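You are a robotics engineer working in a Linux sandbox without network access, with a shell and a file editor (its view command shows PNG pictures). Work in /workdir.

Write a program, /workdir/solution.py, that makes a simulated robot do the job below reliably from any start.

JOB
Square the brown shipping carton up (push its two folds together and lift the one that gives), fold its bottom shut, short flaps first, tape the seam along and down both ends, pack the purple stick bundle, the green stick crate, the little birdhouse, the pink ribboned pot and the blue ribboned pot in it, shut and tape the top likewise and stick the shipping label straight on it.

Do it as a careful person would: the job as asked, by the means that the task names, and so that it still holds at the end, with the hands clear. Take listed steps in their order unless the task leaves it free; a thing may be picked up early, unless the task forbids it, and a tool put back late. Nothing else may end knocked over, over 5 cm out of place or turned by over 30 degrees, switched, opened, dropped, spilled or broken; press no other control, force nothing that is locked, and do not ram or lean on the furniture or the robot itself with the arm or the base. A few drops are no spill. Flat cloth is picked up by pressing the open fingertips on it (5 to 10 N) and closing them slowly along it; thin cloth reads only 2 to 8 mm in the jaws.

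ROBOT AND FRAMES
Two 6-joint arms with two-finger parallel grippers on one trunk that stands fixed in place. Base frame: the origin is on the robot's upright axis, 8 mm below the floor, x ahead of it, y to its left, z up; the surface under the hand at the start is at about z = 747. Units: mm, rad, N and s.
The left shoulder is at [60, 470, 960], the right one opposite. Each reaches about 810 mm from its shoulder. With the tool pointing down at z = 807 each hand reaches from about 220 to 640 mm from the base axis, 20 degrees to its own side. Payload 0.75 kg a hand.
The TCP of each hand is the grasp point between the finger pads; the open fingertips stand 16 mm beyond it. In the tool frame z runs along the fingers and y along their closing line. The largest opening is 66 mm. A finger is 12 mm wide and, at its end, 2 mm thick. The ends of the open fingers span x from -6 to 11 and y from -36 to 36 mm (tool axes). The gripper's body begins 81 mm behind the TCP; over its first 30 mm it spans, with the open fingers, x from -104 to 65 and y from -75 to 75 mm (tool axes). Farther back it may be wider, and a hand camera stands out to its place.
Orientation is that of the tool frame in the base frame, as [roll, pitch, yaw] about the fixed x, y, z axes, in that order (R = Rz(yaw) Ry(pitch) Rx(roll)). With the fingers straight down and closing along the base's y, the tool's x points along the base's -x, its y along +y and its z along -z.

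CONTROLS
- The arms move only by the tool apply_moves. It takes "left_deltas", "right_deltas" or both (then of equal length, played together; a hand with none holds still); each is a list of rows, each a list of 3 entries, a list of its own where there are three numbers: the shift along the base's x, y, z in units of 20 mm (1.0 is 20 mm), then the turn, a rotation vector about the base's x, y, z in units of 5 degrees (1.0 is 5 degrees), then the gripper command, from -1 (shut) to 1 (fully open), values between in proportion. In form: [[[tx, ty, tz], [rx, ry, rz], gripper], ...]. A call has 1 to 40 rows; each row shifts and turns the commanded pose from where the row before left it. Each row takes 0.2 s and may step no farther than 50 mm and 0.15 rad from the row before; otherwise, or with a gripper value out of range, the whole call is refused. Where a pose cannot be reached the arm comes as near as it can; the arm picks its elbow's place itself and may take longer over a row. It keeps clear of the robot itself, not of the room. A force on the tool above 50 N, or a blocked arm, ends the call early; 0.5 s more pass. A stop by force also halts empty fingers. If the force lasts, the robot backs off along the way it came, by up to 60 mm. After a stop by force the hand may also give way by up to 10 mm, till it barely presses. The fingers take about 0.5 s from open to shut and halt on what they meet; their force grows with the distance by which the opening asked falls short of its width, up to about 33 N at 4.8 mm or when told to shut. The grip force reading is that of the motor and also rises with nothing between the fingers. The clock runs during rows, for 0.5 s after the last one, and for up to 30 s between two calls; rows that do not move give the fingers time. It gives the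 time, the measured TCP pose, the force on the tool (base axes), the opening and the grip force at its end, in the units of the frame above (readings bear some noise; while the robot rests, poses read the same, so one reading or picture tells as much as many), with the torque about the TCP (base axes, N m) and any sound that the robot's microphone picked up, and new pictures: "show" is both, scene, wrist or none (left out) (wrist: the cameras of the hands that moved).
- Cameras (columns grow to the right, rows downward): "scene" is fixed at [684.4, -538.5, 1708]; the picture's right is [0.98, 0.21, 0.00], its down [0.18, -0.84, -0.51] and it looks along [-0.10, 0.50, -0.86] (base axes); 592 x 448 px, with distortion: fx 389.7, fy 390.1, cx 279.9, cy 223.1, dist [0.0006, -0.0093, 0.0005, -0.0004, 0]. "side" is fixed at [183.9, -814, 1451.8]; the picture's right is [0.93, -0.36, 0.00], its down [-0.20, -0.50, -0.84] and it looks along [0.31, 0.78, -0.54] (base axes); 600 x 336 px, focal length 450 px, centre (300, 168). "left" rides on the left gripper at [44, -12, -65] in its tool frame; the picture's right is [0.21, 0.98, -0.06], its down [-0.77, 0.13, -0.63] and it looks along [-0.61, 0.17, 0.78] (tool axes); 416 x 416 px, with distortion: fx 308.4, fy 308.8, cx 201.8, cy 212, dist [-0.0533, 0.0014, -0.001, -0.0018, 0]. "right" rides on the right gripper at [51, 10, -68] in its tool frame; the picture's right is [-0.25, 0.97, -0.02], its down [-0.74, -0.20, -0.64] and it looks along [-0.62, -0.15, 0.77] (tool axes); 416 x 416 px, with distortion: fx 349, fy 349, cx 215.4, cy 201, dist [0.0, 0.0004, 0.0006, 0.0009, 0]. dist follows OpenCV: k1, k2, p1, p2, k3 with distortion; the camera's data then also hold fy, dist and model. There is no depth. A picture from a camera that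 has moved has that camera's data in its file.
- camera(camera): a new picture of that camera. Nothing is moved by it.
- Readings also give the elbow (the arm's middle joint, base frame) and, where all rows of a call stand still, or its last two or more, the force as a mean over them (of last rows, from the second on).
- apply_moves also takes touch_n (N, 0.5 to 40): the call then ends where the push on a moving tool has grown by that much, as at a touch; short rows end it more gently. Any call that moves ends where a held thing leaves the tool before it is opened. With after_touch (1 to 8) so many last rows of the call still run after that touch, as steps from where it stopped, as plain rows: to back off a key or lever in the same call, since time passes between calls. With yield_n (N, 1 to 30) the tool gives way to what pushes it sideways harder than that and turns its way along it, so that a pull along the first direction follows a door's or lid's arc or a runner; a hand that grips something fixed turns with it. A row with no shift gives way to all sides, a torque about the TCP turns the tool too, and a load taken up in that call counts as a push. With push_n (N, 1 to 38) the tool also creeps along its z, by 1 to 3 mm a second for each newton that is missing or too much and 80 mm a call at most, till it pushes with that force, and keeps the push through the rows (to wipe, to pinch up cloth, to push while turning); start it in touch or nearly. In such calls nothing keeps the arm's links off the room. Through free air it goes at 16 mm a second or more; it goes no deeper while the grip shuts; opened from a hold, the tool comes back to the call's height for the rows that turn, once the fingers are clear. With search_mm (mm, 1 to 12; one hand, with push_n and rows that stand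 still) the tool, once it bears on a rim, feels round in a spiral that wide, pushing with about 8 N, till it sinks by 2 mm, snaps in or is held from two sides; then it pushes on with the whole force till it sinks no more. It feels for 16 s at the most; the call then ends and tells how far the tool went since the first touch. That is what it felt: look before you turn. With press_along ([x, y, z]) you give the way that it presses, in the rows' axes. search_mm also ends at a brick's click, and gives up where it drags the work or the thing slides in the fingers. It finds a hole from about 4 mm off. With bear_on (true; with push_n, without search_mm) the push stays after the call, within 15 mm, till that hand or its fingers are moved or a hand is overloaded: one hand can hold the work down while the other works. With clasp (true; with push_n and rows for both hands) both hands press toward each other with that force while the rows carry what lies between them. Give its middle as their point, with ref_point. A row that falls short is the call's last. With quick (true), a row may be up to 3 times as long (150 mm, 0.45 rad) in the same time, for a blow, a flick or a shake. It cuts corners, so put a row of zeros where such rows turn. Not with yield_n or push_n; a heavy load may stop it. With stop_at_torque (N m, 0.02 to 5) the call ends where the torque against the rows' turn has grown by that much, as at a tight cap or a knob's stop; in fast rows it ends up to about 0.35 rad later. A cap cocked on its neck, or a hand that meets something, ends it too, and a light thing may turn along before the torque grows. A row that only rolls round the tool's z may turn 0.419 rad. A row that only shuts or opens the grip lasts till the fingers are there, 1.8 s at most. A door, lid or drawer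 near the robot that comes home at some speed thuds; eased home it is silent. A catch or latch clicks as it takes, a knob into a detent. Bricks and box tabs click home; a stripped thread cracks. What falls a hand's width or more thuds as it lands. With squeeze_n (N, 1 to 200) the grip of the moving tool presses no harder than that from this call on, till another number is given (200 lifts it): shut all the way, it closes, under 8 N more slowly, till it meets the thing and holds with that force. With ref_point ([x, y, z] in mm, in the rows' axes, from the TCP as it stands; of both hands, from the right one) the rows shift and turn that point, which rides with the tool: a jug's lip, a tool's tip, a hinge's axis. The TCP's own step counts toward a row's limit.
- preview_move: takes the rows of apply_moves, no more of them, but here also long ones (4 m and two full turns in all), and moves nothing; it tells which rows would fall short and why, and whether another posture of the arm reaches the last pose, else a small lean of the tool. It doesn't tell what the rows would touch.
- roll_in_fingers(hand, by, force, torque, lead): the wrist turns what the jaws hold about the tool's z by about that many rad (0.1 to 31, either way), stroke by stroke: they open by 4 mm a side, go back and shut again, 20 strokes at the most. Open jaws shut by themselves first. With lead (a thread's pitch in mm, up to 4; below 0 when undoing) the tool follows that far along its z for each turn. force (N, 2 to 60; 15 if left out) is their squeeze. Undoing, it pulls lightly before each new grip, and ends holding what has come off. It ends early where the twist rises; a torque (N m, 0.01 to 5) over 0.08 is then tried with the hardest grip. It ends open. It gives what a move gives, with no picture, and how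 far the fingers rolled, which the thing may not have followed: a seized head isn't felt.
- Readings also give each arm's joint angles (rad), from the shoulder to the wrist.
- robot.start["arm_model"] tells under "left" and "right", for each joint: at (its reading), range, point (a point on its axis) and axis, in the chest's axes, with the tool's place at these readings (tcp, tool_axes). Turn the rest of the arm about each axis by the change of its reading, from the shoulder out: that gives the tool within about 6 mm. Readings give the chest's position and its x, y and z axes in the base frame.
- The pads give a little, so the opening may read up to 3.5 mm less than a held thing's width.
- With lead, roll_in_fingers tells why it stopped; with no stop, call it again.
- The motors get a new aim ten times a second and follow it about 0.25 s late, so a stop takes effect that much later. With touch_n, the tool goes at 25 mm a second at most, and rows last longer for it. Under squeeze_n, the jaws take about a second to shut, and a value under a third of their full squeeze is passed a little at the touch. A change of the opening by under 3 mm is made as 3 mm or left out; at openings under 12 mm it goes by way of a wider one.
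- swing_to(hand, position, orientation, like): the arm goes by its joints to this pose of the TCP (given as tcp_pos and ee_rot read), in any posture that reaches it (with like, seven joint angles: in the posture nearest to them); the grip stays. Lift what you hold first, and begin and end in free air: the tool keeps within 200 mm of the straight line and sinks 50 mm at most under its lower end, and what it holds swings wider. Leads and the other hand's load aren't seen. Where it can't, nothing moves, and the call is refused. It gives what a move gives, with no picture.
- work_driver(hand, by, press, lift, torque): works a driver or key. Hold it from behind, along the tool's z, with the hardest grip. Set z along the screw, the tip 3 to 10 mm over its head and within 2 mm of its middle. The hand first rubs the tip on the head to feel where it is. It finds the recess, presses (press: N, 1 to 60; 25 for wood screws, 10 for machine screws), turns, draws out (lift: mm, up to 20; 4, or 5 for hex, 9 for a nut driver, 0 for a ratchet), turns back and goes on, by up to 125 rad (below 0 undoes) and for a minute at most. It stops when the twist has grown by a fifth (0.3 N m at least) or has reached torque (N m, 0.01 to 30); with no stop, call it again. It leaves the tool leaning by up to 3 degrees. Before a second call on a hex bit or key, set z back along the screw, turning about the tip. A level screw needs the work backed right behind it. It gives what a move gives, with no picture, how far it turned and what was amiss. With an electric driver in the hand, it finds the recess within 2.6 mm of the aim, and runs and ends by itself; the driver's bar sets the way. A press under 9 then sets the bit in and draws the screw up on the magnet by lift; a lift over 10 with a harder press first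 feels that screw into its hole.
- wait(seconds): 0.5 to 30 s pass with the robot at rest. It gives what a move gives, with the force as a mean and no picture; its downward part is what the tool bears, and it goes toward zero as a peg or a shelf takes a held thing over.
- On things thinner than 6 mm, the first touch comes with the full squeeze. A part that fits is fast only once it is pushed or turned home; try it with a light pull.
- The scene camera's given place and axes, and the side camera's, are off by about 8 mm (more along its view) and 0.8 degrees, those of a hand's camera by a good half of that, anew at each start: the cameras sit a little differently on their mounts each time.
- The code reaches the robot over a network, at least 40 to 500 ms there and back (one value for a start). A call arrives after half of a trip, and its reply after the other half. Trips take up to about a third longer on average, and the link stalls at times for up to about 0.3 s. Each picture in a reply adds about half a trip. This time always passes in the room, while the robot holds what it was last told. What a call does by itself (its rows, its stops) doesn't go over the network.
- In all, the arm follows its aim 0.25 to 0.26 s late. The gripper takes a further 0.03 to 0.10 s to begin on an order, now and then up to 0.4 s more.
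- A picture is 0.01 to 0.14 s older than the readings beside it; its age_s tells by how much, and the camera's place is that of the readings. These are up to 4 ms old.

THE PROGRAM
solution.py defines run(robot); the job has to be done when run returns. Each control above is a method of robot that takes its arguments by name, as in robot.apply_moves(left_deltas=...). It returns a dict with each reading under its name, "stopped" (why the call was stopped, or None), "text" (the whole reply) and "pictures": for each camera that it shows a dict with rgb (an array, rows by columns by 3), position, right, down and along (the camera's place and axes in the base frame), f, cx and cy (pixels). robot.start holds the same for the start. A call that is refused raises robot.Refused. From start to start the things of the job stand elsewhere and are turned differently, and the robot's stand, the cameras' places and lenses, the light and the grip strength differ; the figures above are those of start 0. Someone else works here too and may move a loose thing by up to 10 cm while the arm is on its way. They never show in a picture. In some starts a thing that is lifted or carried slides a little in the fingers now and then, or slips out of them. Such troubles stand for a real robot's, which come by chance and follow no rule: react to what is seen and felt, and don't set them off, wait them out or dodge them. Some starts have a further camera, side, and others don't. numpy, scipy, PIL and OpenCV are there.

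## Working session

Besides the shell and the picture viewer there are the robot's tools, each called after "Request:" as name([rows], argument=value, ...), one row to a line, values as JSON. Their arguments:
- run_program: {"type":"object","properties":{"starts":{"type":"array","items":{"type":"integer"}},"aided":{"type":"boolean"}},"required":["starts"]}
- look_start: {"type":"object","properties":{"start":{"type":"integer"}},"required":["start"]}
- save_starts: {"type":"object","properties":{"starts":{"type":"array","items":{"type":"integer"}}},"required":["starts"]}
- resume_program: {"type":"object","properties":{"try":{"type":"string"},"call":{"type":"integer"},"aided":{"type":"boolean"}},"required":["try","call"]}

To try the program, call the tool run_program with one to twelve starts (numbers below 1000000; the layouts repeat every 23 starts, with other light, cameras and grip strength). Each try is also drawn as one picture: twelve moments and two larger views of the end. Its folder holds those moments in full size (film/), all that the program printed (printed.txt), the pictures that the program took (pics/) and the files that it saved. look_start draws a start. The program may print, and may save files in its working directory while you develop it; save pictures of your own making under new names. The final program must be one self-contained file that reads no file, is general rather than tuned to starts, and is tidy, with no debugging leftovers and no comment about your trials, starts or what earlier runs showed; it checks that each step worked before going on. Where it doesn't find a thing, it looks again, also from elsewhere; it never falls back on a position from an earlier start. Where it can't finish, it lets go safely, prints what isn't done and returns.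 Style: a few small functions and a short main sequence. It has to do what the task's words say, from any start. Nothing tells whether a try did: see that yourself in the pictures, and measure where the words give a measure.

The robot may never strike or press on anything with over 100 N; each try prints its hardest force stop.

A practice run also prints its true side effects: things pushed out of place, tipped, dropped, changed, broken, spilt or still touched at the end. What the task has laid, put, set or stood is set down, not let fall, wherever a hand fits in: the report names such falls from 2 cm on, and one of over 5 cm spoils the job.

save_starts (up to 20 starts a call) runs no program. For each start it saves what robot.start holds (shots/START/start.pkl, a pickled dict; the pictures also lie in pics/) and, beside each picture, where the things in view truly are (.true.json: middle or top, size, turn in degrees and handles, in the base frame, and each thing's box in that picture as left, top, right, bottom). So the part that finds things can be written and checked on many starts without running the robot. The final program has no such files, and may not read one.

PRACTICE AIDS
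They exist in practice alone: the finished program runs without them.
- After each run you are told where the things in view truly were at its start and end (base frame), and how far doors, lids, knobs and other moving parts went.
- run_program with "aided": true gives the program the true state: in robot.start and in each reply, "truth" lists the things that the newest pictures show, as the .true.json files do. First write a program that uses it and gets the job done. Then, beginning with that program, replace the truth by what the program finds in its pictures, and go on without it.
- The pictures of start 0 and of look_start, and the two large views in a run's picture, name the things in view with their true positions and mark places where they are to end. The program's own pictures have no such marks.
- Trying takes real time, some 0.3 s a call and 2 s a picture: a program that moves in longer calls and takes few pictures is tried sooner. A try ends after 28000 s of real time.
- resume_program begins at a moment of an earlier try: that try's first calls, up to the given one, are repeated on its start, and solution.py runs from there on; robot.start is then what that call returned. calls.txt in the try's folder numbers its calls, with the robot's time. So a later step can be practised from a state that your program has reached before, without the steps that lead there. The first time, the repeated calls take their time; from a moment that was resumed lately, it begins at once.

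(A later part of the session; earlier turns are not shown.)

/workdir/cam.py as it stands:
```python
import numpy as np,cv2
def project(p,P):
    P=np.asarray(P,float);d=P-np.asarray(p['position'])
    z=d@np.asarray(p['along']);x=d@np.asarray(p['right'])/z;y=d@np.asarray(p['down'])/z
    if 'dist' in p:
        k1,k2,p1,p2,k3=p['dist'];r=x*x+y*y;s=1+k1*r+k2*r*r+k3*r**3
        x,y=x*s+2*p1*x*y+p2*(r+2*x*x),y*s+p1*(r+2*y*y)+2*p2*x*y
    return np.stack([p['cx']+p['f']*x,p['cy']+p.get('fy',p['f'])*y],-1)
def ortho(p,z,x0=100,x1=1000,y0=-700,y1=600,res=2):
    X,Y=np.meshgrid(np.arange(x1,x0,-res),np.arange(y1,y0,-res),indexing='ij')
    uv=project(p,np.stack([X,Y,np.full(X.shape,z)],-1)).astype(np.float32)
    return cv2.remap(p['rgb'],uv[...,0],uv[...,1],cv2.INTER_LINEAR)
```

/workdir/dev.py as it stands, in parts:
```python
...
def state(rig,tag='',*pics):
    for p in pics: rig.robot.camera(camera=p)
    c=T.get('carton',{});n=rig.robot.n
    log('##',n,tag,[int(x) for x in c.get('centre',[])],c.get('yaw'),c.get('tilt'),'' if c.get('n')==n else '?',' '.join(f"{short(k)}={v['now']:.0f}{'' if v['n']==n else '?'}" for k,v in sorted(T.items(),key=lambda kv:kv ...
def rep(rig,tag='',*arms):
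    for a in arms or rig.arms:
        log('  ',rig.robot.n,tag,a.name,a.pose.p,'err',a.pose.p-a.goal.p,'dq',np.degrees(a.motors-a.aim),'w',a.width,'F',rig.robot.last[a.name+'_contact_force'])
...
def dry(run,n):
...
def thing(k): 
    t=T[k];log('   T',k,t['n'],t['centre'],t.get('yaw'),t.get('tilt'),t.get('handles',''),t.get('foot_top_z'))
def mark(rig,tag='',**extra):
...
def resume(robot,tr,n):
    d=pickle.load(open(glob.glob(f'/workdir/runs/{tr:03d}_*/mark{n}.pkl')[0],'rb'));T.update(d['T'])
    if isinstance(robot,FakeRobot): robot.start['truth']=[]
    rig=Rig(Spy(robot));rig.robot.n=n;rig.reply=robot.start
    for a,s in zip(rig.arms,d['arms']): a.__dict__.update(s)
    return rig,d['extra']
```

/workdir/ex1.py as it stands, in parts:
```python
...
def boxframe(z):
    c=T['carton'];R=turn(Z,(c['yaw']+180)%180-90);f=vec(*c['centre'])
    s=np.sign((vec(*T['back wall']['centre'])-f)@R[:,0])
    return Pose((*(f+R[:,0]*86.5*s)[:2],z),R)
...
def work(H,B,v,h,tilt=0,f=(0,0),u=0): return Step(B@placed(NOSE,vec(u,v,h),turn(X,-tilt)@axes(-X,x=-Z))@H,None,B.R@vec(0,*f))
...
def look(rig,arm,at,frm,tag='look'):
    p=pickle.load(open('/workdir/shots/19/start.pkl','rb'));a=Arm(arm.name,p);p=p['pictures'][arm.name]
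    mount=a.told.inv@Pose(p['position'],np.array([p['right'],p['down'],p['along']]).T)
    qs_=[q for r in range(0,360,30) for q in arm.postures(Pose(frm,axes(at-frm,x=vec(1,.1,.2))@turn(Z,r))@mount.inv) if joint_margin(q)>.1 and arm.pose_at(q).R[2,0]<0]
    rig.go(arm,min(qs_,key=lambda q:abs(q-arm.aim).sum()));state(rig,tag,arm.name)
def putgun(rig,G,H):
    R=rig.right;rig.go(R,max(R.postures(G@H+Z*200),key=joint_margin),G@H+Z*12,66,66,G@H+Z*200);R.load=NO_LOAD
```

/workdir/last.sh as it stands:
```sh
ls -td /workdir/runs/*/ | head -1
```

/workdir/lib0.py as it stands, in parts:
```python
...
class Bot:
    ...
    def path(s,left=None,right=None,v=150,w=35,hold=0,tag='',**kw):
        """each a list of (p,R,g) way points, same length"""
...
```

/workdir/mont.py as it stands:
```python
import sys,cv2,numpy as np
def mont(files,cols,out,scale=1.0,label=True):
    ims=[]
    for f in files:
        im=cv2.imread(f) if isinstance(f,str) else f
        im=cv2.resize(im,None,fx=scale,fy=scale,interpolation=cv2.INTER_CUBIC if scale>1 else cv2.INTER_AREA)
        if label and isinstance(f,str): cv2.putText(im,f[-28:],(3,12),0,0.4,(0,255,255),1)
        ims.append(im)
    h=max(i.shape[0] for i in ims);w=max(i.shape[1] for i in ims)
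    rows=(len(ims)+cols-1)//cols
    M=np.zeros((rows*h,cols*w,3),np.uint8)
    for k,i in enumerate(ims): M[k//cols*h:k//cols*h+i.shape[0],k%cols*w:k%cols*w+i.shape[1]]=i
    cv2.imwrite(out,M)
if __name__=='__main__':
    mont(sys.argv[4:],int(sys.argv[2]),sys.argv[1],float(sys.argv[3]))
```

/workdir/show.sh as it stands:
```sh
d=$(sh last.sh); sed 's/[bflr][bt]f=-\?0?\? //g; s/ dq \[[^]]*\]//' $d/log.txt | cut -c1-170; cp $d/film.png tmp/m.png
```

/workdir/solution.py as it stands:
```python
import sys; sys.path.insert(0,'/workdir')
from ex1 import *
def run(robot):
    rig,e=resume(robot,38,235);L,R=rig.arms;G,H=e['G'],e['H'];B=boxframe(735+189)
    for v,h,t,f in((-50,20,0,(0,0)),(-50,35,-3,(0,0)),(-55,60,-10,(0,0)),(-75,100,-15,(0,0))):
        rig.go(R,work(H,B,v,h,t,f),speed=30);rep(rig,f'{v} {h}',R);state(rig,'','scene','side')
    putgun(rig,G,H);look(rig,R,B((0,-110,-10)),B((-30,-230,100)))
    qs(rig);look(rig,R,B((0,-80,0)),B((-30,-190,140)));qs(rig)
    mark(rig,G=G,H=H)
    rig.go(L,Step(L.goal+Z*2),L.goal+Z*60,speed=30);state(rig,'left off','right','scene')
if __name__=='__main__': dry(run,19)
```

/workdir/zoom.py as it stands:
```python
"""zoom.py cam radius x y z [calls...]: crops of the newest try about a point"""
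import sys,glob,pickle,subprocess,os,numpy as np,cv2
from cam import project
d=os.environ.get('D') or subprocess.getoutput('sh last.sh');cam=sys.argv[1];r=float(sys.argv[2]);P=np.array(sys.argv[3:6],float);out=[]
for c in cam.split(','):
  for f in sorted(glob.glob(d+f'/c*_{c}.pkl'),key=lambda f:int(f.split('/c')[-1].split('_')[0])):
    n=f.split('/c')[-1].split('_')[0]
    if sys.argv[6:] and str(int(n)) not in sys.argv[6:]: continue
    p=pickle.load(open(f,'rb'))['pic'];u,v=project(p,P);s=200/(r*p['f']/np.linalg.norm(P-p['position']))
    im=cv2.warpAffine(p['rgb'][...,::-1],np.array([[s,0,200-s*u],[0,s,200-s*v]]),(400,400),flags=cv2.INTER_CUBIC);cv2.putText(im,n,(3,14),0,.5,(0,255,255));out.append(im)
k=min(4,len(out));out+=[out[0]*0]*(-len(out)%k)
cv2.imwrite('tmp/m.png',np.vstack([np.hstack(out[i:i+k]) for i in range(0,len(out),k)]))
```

Request:
resume_program(try="038_start19", call=235, aided=true)

```text
start 19: the program ran to its end; ended at 272 s after 21 calls; force stops 0; side effects: none; picture: runs/039_start19/film.png
truly, at the start (base frame, mm): brown shipping carton middle [426.0, 81.0, 737.0], turned -95.0 degrees; purple stick bundle middle [285.0, 307.0, 747.0], turned -72.0 degrees; brown shipping carton inside top [381.0, 85.0, 824.0], turned -95.0 degrees; green stick crate middle [371.0, 316.0, 751.0], turned -141.0 degrees; little birdhouse middle [620.0, -34.0, 766.0], turned -118.0 degrees; pink ribboned pot middle [599.0, 199.0, 766.0], turned 133.0 degrees; blue ribboned pot middle [535.0, 296.0, 766.0], turned -168.0 degrees; shipping label middle [673.0, -326.0, 811.0], turned -99.0 degrees; brown shipping carton back wall middle [411.0, -88.0, 747.0], turned to 178.0 degrees (shut 90.0, open 0.0); brown shipping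 carton back bottom flap middle [318.0, -80.0, 747.0], turned to 0.0 degrees (shut 90.0, open 0.0); brown shipping carton back top flap middle [505.0, -96.0, 747.0], turned to 0.0 degrees (shut 90.0, open 0.0); red tape gun middle [426.0, -342.0, 764.0], turned 0.0 degrees; brown shipping carton front bottom flap middle [332.0, 89.0, 737.0], turned to 0.0 degrees (shut 90.0, open 0.0); brown shipping carton front top flap middle [519.0, 74.0, 737.0], turned to 0.0 degrees (shut 90.0, open 0.0); brown shipping carton left wall middle [428.0, 116.0, 744.0], turned to 2.0 degrees (shut 90.0, open 0.0); brown shipping carton left bottom flap middle [339.0, 124.0, 744.0], turned to 0.0 degrees (shut 90.0, open 0.0)
truly, at the end (base frame, mm): brown shipping carton middle [367.0, 47.0, 872.0], turned -112.0 degrees; purple stick bundle middle [285.0, 307.0, 747.0], turned -72.0 degrees; brown shipping carton inside top [448.0, 15.0, 916.0], turned -112.0 degrees; green stick crate middle [371.0, 316.0, 751.0], turned -141.0 degrees; pink ribboned pot middle [599.0, 199.0, 766.0], turned 133.0 degrees; blue ribboned pot middle [543.0, 313.0, 766.0], turned -175.0 degrees; shipping label middle [673.0, -326.0, 811.0], turned -99.0 degrees; brown shipping carton front bottom flap middle [407.0, 31.0, 923.0], turned to 90.0 degrees (shut 90.0, open 0.0); brown shipping carton right bottom flap middle [419.0, -62.0, 919.0], turned to 89.7 degrees (shut 90.0, open 0.0); brown shipping carton left bottom flap middle [474.0, 86.0, 919.0], turned to 89.7 degrees (shut 90.0, open 0.0); brown shipping carton back bottom flap middle [486.0, -7.0, 923.0], turned to 90.0 degrees (shut 90.0, open 0.0); brown shipping carton right wall middle [402.0, -101.0, 872.0], turned to 87.7 degrees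 (shut 90.0, open 0.0); brown shipping carton left wall middle [492.0, 125.0, 872.0], turned to 87.7 degrees (shut 90.0, open 0.0); brown shipping carton back wall middle [526.0, -23.0, 872.0], turned to 92.3 degrees (shut 90.0, open 0.0); brown shipping carton right top flap middle [401.0, -101.0, 782.0], turned to -0.0 degrees (shut 90.0, open 0.0); brown shipping carton front top flap middle [366.0, 48.0, 778.0], turned to -1.4 degrees (shut 90.0, open 0.0)
truly, parts that move: brown shipping carton back wall turns from 90 (shut) to 0 (open) degrees: 178 at the start, 92.3 to 178 on the way, 92.3 at the end; brown shipping carton back bottom flap turns from 90 (shut) to 0 (open) degrees: 0 at the start, 0 to 90.2 on the way, 90 at the end; brown shipping carton back top flap turns from 90 (shut) to 0 (open) degrees: 0 at the start, 0 to 0 on the way, 0 at the end; brown shipping carton front bottom flap turns from 90 (shut) to 0 (open) degrees: 0 at the start, 0 to 90.3 on the way, 90 at the end; brown shipping carton front top flap turns from 90 (shut) to 0 (open) degrees: 0 at the start, -1.6 to 0 on the way, -1.4 at the end; brown shipping carton left wall turns from 90 (shut) to 0 (open) degrees: 2 at the start, 2 to 87.7 on the way, 87.7 at the end; brown shipping carton left bottom flap turns from 90 (shut) to 0 (open) degrees: 0 at the start, 0 to 90 on the way, 89.7 at the end; brown shipping carton right bottom flap turns from 90 (shut) to 0 (open) degrees: 90 at the start, 89.7 to 90 on the way, 89.7 at the end
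```

```bash
cd /workdir && sh show.sh; d=$(sh last.sh); ls $d/pics | grep png | tr '\n' ' '; python3 mont.py tmp/m.png 3 1.3 $(ls $d/pics/*right.png | tail -3)
```

```text
   236 -50 20 right [ 408.7  -60.6 1133.2] err [-1.4 -0.8  1.9] w 21.8 F [-10.4, -23.7, -15.0]
## 238  [365, 48, 872] -112.0 90  bbf=90 fbf=90 lbf=90 rbf=90 btf=2? ftf=-2 bw=92? lw=88 rw=88
   239 -50 35 right [ 405.   -68.7 1143.8] err [-1.4  0.1 -0.5] w 21.8 F [12.7, 29.0, 7.6]
## 241  [365, 48, 872] -112.0 90  bbf=90 fbf=90 lbf=90 rbf=90 btf=2? ftf=-2 bw=92? lw=88 rw=88
   242 -55 60 right [ 394.2  -92.6 1162.5] err [-2.1  1.5 -0.2] w 21.8 F [9.0, 24.0, 6.5]
## 244  [365, 48, 872] -112.0 90  bbf=90 fbf=90 lbf=90 rbf=90 btf=2? ftf=-2 bw=92? lw=88 rw=88
   245 -75 100 right [ 381.7 -126.4 1196.3] err [-1.3  0.5 -0. ] w 21.8 F [7.8, 19.3, 6.5]
## 247  [365, 48, 872] -112.0 90  bbf=90 fbf=90 lbf=90 rbf=90 btf=2? ftf=-2 bw=92? lw=88 rw=88
  ~ 248 heard: snap
## 251 look [365, 48, 872] -112.0 90  bbf=90 fbf=90 lbf=90 rbf=90 btf=2? ftf=-2 bw=92 lw=88 rw=88
   q  [ -39.   33.   73.  -37.   63. -103.] [ 49.  13.  92.  -5.  62. -26.]
## 253 look [365, 48, 872] -112.0 90  bbf=90 fbf=90 lbf=90 rbf=90 btf=2? ftf=-2 bw=92 lw=88 rw=88
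   q  [ -39.   33.   73.  -37.   63. -103.] [ 44.  24.  68.  11.  85. -12.]
== mark 253 
## 256 left off [367, 47, 872] -112.0 90  bbf=90 fbf=90 lbf=90 rbf=90 btf=2? ftf=-1 bw=92 lw=88 rw=88
274_left.png 276_scene.png 277_side.png 279_scene.png 280_side.png 282_scene.png 283_side.png 285_scene.png 286_side.png 291_right.png 293_right.png 295_right.png 296_scene.png 
```

View /workdir/tmp/m.png

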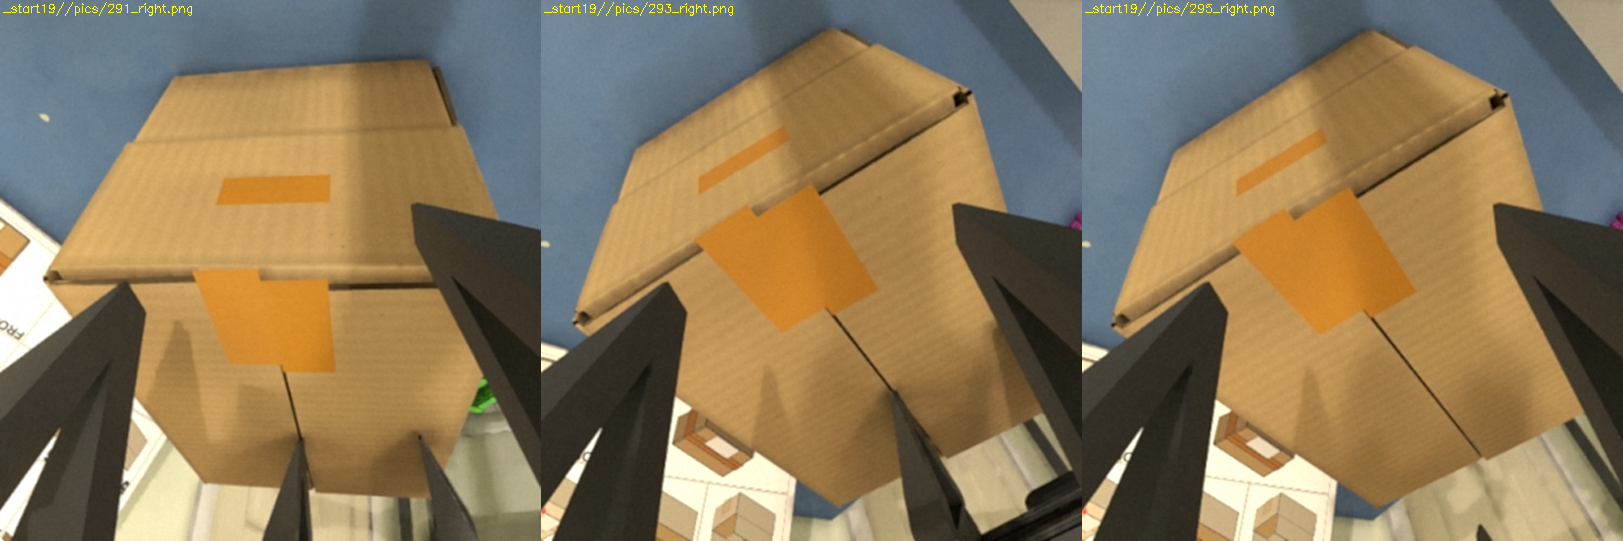

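```bash
cd /workdir && python3 zoom.py scene,side 150 410 -40 980 237 238 240 241 243 244 246 247
```

```text
(no output)
```

View /workdir/tmp/m.png

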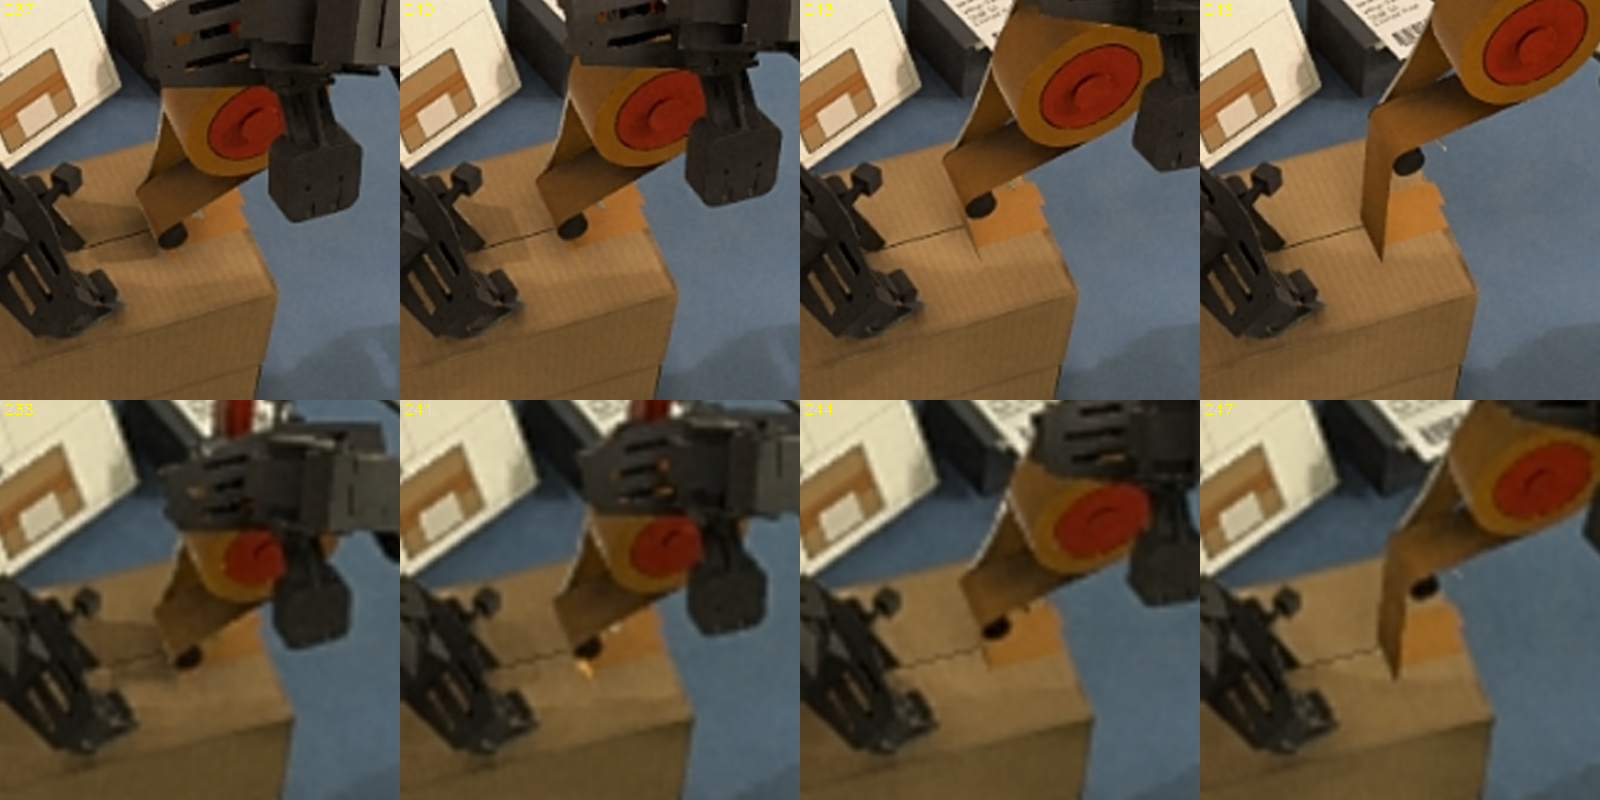

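```bash
cd /workdir && for t in 036 037 038; do echo == $t; grep -v '^##' runs/${t}_start19/log.txt | sed 's/ dq \[[^]]*\]//' | cut -c1-140; sed -n 4,9p runs/${t}_start19/solution.py | cut -c1-330; done
```

```text
== 036
   188 50 right [ 376.5 -362.   819.9] err [-2.2 -3.   1.7] w 50.2 F [1.3, 1.3, 5.3]
   q  [ -39.   33.   73.  -37.   63. -103.] [  30.    8.  150. -122.   22.  148.]
== mark 190 
   191 40 right [ 377.  -361.5  810.4] err [-1.7 -2.5  2.1] w 50.2 F [1.8, 1.1, 6.1]
   q  [ -39.   33.   73.  -37.   63. -103.] [  30.   10.  150. -127.   23.  154.]
== mark 193 
   194 30 right [ 376.5 -361.5  800.3] err [-2.2 -2.5  2. ] w 50.2 F [-0.5, 0.8, 5.8]
   q  [ -39.   33.   73.  -37.   63. -103.] [  30.   13.  150. -131.   25.  158.]
== mark 196 
   197 20 right [ 381.2 -360.1  798.6] err [ 2.5 -1.1 10.3] w 50.5 F [-10.8, -3.6, 25.2]
   q  [ -39.   33.   73.  -37.   63. -103.] [  30.   16.  150. -135.   27.  163.]
== mark 199 
   200 15 right [ 383.2 -360.1  798.5] err [ 4.5 -1.1 15.2] w 50.8 F [-20.8, -8.5, 38.1]
   q  [ -39.   33.   73.  -37.   63. -103.] [  30.   17.  149. -137.   28.  164.]
== mark 202 
   203 10 right [ 387.1 -359.1  798. ] err [ 8.4 -0.1 19.7] w 50.8 F [-20.6, -9.7, 41.9]
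   q  [ -39.   33.   73.  -37.   63. -103.] [  30.   18.  149. -138.   29.  166.]
== mark 205 
!! STOP call 206 stopped in row 1 (right hand): the force on the tool passed its limit at 50 N (the readings are from after the stop); the c
   206 5 right [ 389.8 -357.3  798.5] err [0. 0. 0.] w 50.2 F [0.8, 3.6, -0.3]
   q  [ -39.   33.   73.  -37.   63. -103.] [  30.   15.  149. -138.   30.  164.]
    rig,e=resume(robot,32,186);L,R=rig.arms
    g=T['red tape gun'];G=Pose(g['centre'],turn(Z,g['yaw']));H=grasp(50)
    rig.go(R,Step(max(R.postures(G@H+Z*200),key=joint_margin),50))
    for z in(50,40,30,20,15,10,5,0):
        s=rig.go(R,G@H+Z*z);rep(rig,z,R);qs(rig);state(rig,'','scene','right')
        if s: break
== 037
   195 grasp right [ 381.1 -376.8  768.2] err [ 1.7 -0.6 -0.1] w 21.8 F [-5.0, -0.5, 8.0]
   dip,roll,shift [49.7  0.4  1.5  0.3 -1.3] 196
   q  [ -39.   33.   73.  -37.   63. -103.] [  27.   21.  150. -145.   31.  171.]
   q  [ -39.   33.   73.  -37.   63. -103.] [ 27. -26. 133. -27.  39.  43.]
   dip,roll,shift [49.6 -0.1  1.5 -0.3 -0.9] 198
[[ 62.9 -22.6 134.8 -57.6  52.  -51.4]
 [ 62.9 -22.6 134.8 122.4 -54.2 128.6]]
   q  [ -39.   33.   73.  -37.   63. -103.] [ 63. -26. 125. -51.  59. -64.]
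   dip,roll,shift [50.2  0.1 -1.5  1.6  0.1] 203
== mark 205 ready
  ~ 206 heard: rip
   206 -135 -45 right [ 335.8 -222.8 1027.9] err [1.6 3.1 3.2] w 21.8 F [-7.8, -15.7, -7.4]
   dip,roll,shift [49.9  1.4 -0.8  0.4 -1.2] 208
== mark 208 
   209 -135 -25 right [ 335.2 -221.5 1046.9] err [1.  4.4 2.3] w 21.8 F [1.5, -0.2, -13.1]
   dip,roll,shift [49.8  1.4 -0.8  0.8 -1.5] 211
== mark 211 
   212 -135 0 right [ 334.3 -221.3 1073.5] err [0.2 4.6 3.8] w 21.8 F [2.1, 2.5, -12.8]
   dip,roll,shift [49.8  1.4 -0.6  1.6 -0.3] 214
== mark 214 
   215 -131 14 right [ 334.7 -222.2 1084.6] err [-1.  0.  1.] w 21.8 F [-0.9, -3.5, -10.1]
   dip,roll,shift [50.   1.5 -0.9  1.1 -0.2] 217
== mark 217 
   218 -115 24 right [ 352.5 -183.7 1112.6] err [-0.1 -1.2 -0.1] w 21.8 F [-4.2, -13.0, -10.2]
   dip,roll,shift [50.   1.1 -0.6  1.1 -0.9] 220
== mark 220 
  ~ 221 heard: rip
   221 -105 13 right [ 367.  -150.3 1112.5] err [-1.3 -4.7 -3.2] w 21.8 F [-7.4, -17.4, -3.1]
   dip,roll,shift [49.8  1.1 -0.9  2.1 -0.7] 223
== mark 223 
  ~ 224 heard: rip
   224 -70 13 right [ 379.8 -119.1 1098.9] err [ -2.2  -5.7 -16.7] w 24.4 F [-10.4, -22.4, -11.7]
   dip,roll,shift [49.2  9.1 -1.9  2.   0.5] 226
== mark 226 
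   227 -30 13 right [ 396.4  -84.7 1096.5] err [ -1.1  -8.1 -19.2] w 27.7 F [-11.4, -29.8, -11.4]
   dip,roll,shift [52.4 17.7 -2.4  4.4  0.8] 229
== mark 229 
   230 -40 50 right [ 381.2 -113.4 1138.7] err [-0.7  0.1  0. ] w 25.4 F [7.7, 18.0, 1.8]
   dip,roll,shift [54.4 11.4 -5.4  4.2  1.6] 232
== mark 232 
   q  [ -39.   33.   73.  -37.   63. -103.] [ 67.   9.  78. -51.  78. -78.]
['right top flap']
    rig,e=resume(robot,32,186);L,R=rig.arms
    G=getgun(rig);B=boxframe(735+189);H=grasp(45)
    w=work(H,B,-175,-45,-30);log(np.degrees(R.postures(w.to)))
    rig.go(R,max(R.postures(w.to+Z*60),key=joint_margin));qs(rig)
    rig.go(R,w);state(rig,'','side','scene','right');d=truedip(rig)
    if not isinstance(robot,FakeRobot): H=grasp(d)
== 038
   221 -100 22 right [ 378.1 -136.8 1125. ] err [-1.3 -1.   0.3] w 21.8 F [-7.2, -14.4, -12.0]
   dip,roll,shift [49.4  1.3  0.3  1.4 -0.9] 223
== mark 223 
  ~ 224 heard: snap, rip
   224 -100 13 right [ 389.9 -108.  1125.6] err [-1.5 -1.9  1.4] w 21.8 F [-5.8, -14.9, -5.3]
   dip,roll,shift [50.3  1.2 -0.2  1.1 -0.9] 226
== mark 226 
   227 -90 13 right [ 393.7  -99.5 1125.4] err [-1.4 -2.6  1.2] w 21.8 F [-7.4, -17.5, -3.1]
   dip,roll,shift [50.1  1.  -0.   1.1 -0.9] 229
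== mark 229 
  ~ 230 heard: rip
   230 -70 13 right [ 401.6  -80.9 1125.3] err [-1.  -2.6  1. ] w 21.8 F [-8.1, -18.8, -5.2]
   dip,roll,shift [50.   0.8  0.1  0.6 -1. ] 232
== mark 232 
  ~ 233 heard: rip
   233 -50 13 right [ 409.4  -62.9 1125.5] err [-0.7 -3.2  1.3] w 21.8 F [-1.4, -6.8, 3.4]
   dip,roll,shift [49.9  0.8 -1.2  1.2 -2.1] 235
== mark 235 
    rig,e=resume(robot,37,220);L,R=rig.arms;G,H=e['G'],e['H'];B=boxframe(735+189)
    for v,h,t,f in((-100,22,-10,(0,0)),(-100,13,0,(0,-6)),(-90,13,0,(0,-8)),(-70,13,0,(0,-8)),(-50,13,0,(0,-8)),(-30,13,0,(0,-8)),(-30,20,0,(0,0)),(-30,35,0,(0,0)),(-30,60,-10,(0,0))):
        rig.go(R,work(H,B,v,h,t,f),speed=30);rep(rig,f'{v} {h}',R);state(rig,'','scene','left');truedip(rig);mark(rig,G=G,H=H)
    putgun(rig,G,H);look(rig,R,B((0,-110,-10)),B((-30,-230,100)))
if __name__=='__main__': dry(run,19)
```

```bash
cd /workdir && sed -n 10,16p runs/037_start19/solution.py | cut -c1-400; cat > solution.py <<'E'
import sys; sys.path.insert(0,'/workdir')
from ex1 import *
def run(robot):
    rig,e=resume(robot,37,232);L,R=rig.arms;G,H=e['G'],e['H'];B=boxframe(735+189)
    state(rig,'','scene','side')
    for t in(-10,-20,-30,-40,-50,-60):
        rig.go(R,work(H,B,-55,70,t),speed=30);rep(rig,f'{t}',R);state(rig,'','scene')
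    putgun(rig,G,H);look(rig,R,B((0,-110,-10)),B((-30,-230,100)))
if __name__=='__main__': dry(run,19)
E
python3 solution.py | cut -c1-150 | tail -3
```

```text
    rig.go(R,work(H,B,-150,-45,-30));rig.settle(R);mark(rig,'ready',G=G,H=H)
    for v,h,t,f in((-135,-45,-30,(7,0)),(-135,-25,-30,(7,0)),(-135,0,-30,(6,0)),(-131,14,-30,(3,-3)),(-115,24,-20,(0,0)),(-105,13,-10,(0,-8)),(-70,13,-10,(0,-10)),(-30,13,-10,(0,-10)),(-40,50,-20,(0,0))):
        rig.go(R,work(H,B,v,h,t,f),speed=30);rep(rig,f'{v} {h}',R);state(rig,'','scene','right');truedip(rig);mark(rig,G=G,H=H)
    state(rig,'','left');qs(rig);log(list(T)[19:])
if __name__=='__main__': dry(run,19)
## 246  [370, 51, 872] -111.0 90 ? bbf=88? fbf=90? lbf=90? rbf=90? btf=2? ftf=-2? ltf=0? rtf=-0? bw=92? lw=88? rw=88?
## 250 look [370, 51, 872] -111.0 90 ? bbf=88? fbf=90? lbf=90? rbf=90? btf=2? ftf=-2? ltf=0? rtf=-0? bw=92? lw=88? rw=88?
```

Request:
resume_program(try="037_start19", call=232, aided=true)

```text
start 19: the program ran to its end; ended at 267 s after 18 calls; force stops 0; side effects: pc carton front bottom is still touched; pc carton back bottom is still touched; picture: runs/040_start19/film.png
truly, at the start (base frame, mm): brown shipping carton middle [426.0, 81.0, 737.0], turned -95.0 degrees; purple stick bundle middle [285.0, 307.0, 747.0], turned -72.0 degrees; brown shipping carton inside top [381.0, 85.0, 824.0], turned -95.0 degrees; green stick crate middle [371.0, 316.0, 751.0], turned -141.0 degrees; little birdhouse middle [620.0, -34.0, 766.0], turned -118.0 degrees; pink ribboned pot middle [599.0, 199.0, 766.0], turned 133.0 degrees; blue ribboned pot middle [535.0, 296.0, 766.0], turned -168.0 degrees; shipping label middle [673.0, -326.0, 811.0], turned -99.0 degrees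; brown shipping carton back wall middle [411.0, -88.0, 747.0], turned to 178.0 degrees (shut 90.0, open 0.0); brown shipping carton back bottom flap middle [318.0, -80.0, 747.0], turned to 0.0 degrees (shut 90.0, open 0.0); brown shipping carton back top flap middle [505.0, -96.0, 747.0], turned to 0.0 degrees (shut 90.0, open 0.0); red tape gun middle [426.0, -342.0, 764.0], turned 0.0 degrees; brown shipping carton front bottom flap middle [332.0, 89.0, 737.0], turned to 0.0 degrees (shut 90.0, open 0.0); brown shipping carton front top flap middle [519.0, 74.0, 737.0], turned to 0.0 degrees (shut 90.0, open 0.0); brown shipping carton left wall middle [428.0, 116.0, 744.0], turned to 2.0 degrees (shut 90.0, open 0.0); brown shipping carton left bottom flap middle [339.0, 124.0, 744.0], turned to 0.0 degrees (shut 90.0, open 0.0)
truly, at the end (base frame, mm): brown shipping carton middle [370.0, 51.0, 872.0], turned -111.0 degrees; purple stick bundle middle [285.0, 307.0, 747.0], turned -72.0 degrees; brown shipping carton inside top [451.0, 20.0, 916.0], turned -111.0 degrees; green stick crate middle [371.0, 316.0, 751.0], turned -141.0 degrees; pink ribboned pot middle [599.0, 199.0, 766.0], turned 133.0 degrees; blue ribboned pot middle [543.0, 313.0, 766.0], turned -175.0 degrees; shipping label middle [673.0, -326.0, 811.0], turned -99.0 degrees; brown shipping carton front bottom flap middle [410.0, 36.0, 922.0], turned to 90.3 degrees (shut 90.0, open 0.0); brown shipping carton left bottom flap middle [477.0, 91.0, 919.0], turned to 90.0 degrees (shut 90.0, open 0.0); brown shipping carton back bottom flap middle [490.0, -2.0, 924.0], turned to 87.6 degrees (shut 90.0, open 0.0); brown shipping carton right bottom flap middle [423.0, -57.0, 919.0], turned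 to 90.0 degrees (shut 90.0, open 0.0); brown shipping carton right wall middle [406.0, -97.0, 872.0], turned to 87.7 degrees (shut 90.0, open 0.0); brown shipping carton left wall middle [494.0, 131.0, 872.0], turned to 87.7 degrees (shut 90.0, open 0.0); brown shipping carton back wall middle [530.0, -17.0, 872.0], turned to 92.3 degrees (shut 90.0, open 0.0); brown shipping carton front top flap middle [369.0, 52.0, 778.0], turned to -1.8 degrees (shut 90.0, open 0.0); brown shipping carton left top flap middle [494.0, 131.0, 782.0], turned to 0.0 degrees (shut 90.0, open 0.0)
truly, parts that move: brown shipping carton back wall turns from 90 (shut) to 0 (open) degrees: 178 at the start, 92.3 to 178 on the way, 92.3 at the end; brown shipping carton back bottom flap turns from 90 (shut) to 0 (open) degrees: 0 at the start, 0 to 87.6 on the way, 87.6 at the end; brown shipping carton back top flap turns from 90 (shut) to 0 (open) degrees: 0 at the start, 0 to 0 on the way, 0 at the end; brown shipping carton front bottom flap turns from 90 (shut) to 0 (open) degrees: 0 at the start, 0 to 90.3 on the way, 90.3 at the end; brown shipping carton front top flap turns from 90 (shut) to 0 (open) degrees: 0 at the start, -2 to 0 on the way, -1.8 at the end; brown shipping carton left wall turns from 90 (shut) to 0 (open) degrees: 2 at the start, 2 to 87.7 on the way, 87.7 at the end; brown shipping carton left bottom flap turns from 90 (shut) to 0 (open) degrees: 0 at the start, 0 to 90 on the way, 90 at the end; brown shipping carton right bottom flap turns from 90 (shut) to 0 (open) degrees: 90 at the start, 90 to 90 on the way, 90 at the end
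```

```bash
cd /workdir && sh show.sh | grep -v '^##'; d=$(sh last.sh); python3 zoom.py scene 150 410 -60 970; python3 mont.py tmp/m.png 2 1 tmp/m.png $(ls $d/pics/*right.png | tail -1); python3 -c "
import cv2;i=cv2.imread('tmp/m.png');cv2.imwrite('tmp/m.png',cv2.resize(i[:,:2020],None,fx=.75,fy=.75,interpolation=cv2.INTER_AREA))"
```

```text
   235 -10 right [ 402.3  -91.2 1172.2] err [-1.5 -0.7 -0.5] w 25.4 F [-9.5, -18.9, -16.1]
   237 -20 right [ 392.1 -117.5 1157.8] err [-0.9  1.  -0.8] w 25.4 F [7.0, 19.3, 3.6]
   239 -30 right [ 382.3 -143.2 1139. ] err [-0.9  0.7 -0.6] w 25.1 F [6.4, 15.5, 1.1]
   241 -40 right [ 374.1 -165.4 1114.9] err [-0.8  0.3 -1.4] w 25.1 F [5.2, 15.1, -0.7]
   243 -50 right [ 366.4 -183.  1087.6] err [-1.7  0.5 -1.4] w 25.1 F [5.5, 14.7, -1.8]
   245 -60 right [ 361.9 -196.7 1057.2] err [-1.1 -0.1 -1.8] w 25.1 F [6.4, 13.0, -4.2]
  ~ 247 heard: snap
```

View /workdir/tmp/m.png

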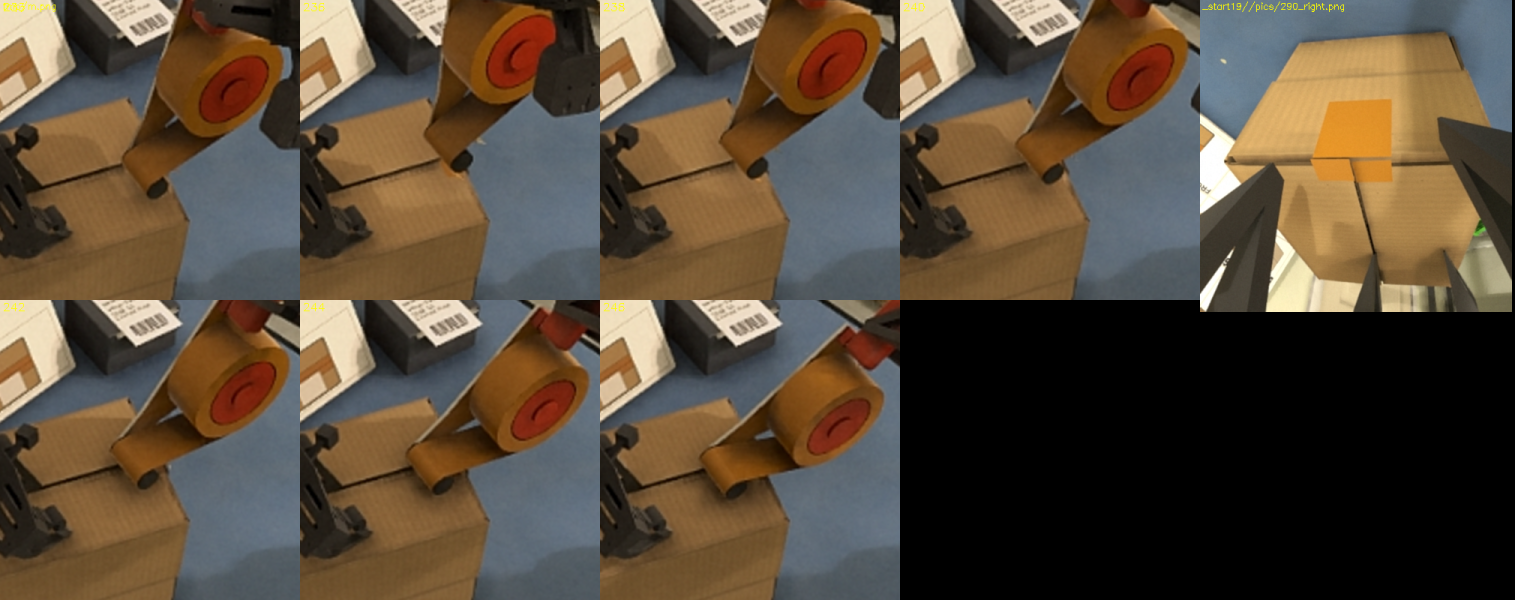

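```bash
cd /workdir && python3 mont.py tmp/m.png 4 1 runs/003_start19/pics/0{11,13,15,18,20,24,27}_right.png
```

```text
(no output)
```

View /workdir/tmp/m.png

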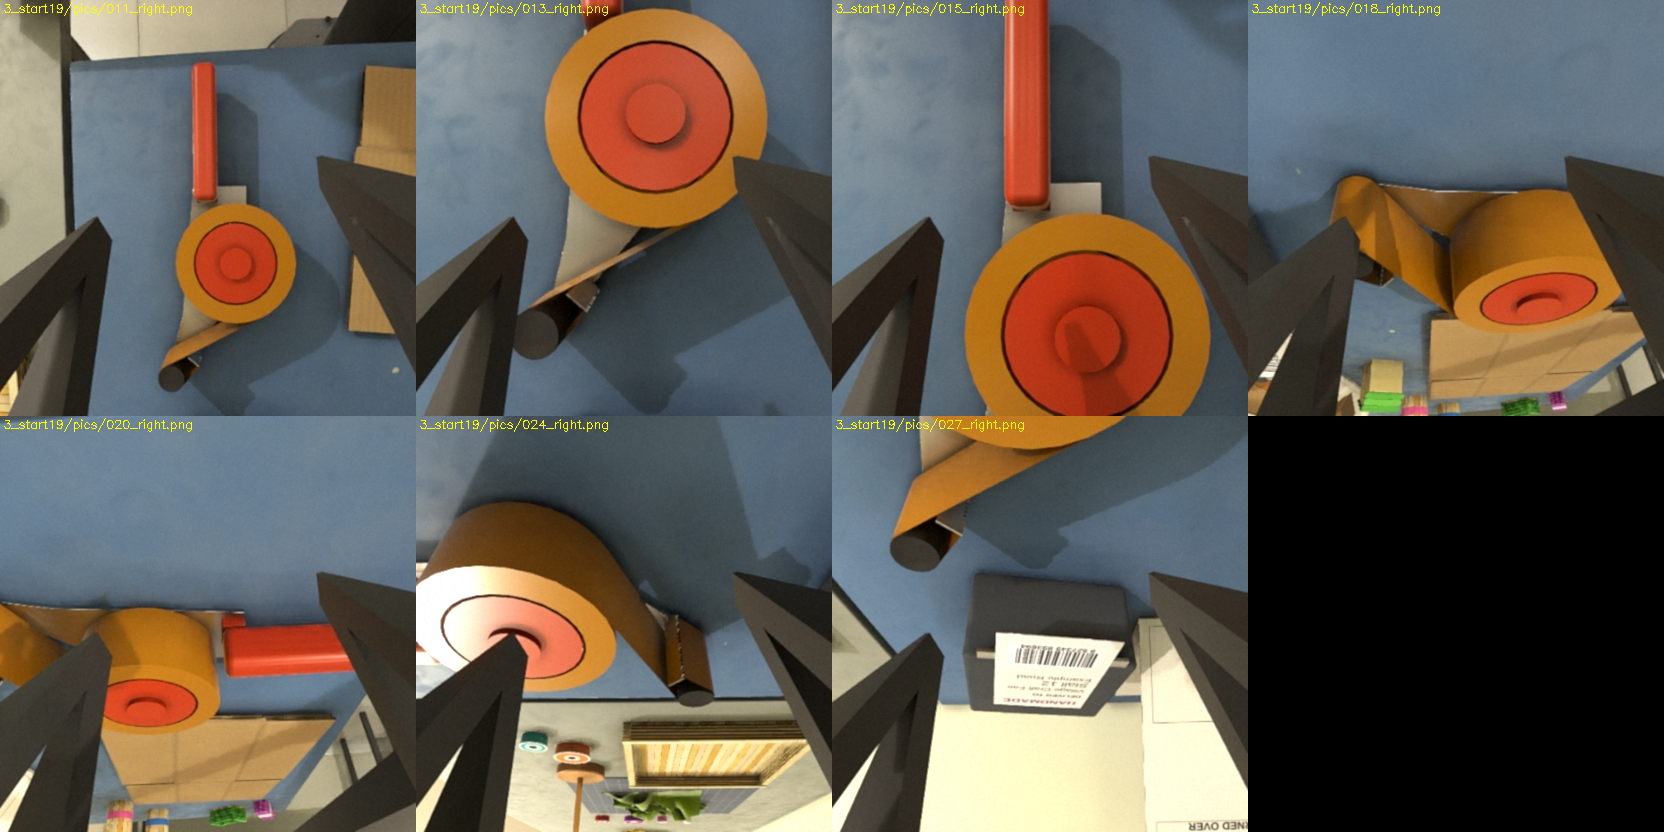

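```bash
cd /workdir && cat > an11.py <<'E'
import pickle,json,glob,sys,numpy as np,cv2
from cam import *
out=[]
for s in map(int,sys.argv[1:]):
    st=pickle.load(open(f'shots/{s}/start.pkl','rb'));T={}
    for f in glob.glob(f'shots/{s}/pics/*.true.json'):
        d=json.load(open(f))
        for t in (d if isinstance(d,list) else d['things']): T[t['name']]=t
    z=[t['foot_top_z'][0] for k,t in T.items() if 'foot_top_z' in t and 'label' not in k][0]
    im=ortho(st['pictures']['scene'],z,100,850,-550,500,2.6)[...,::-1].copy()
    px=lambda x,y:(int((500-y)/2.6),int((850-x)/2.6))
    cv2.circle(im,px(400,-50),int(147/2.6),(0,255,0));cv2.putText(im,str(s)+(' side' if 'side' in st['pictures'] else ''),(3,14),0,.5,(0,255,255))
    out.append(im)
out+=[out[0]*0]*(-len(out)%4)
cv2.imwrite('tmp/m.png',np.vstack([np.hstack(out[i:i+4]) for i in range(0,len(out),4)]))
E
python3 an11.py $(seq 0 22)
```

```text
(no output)
```

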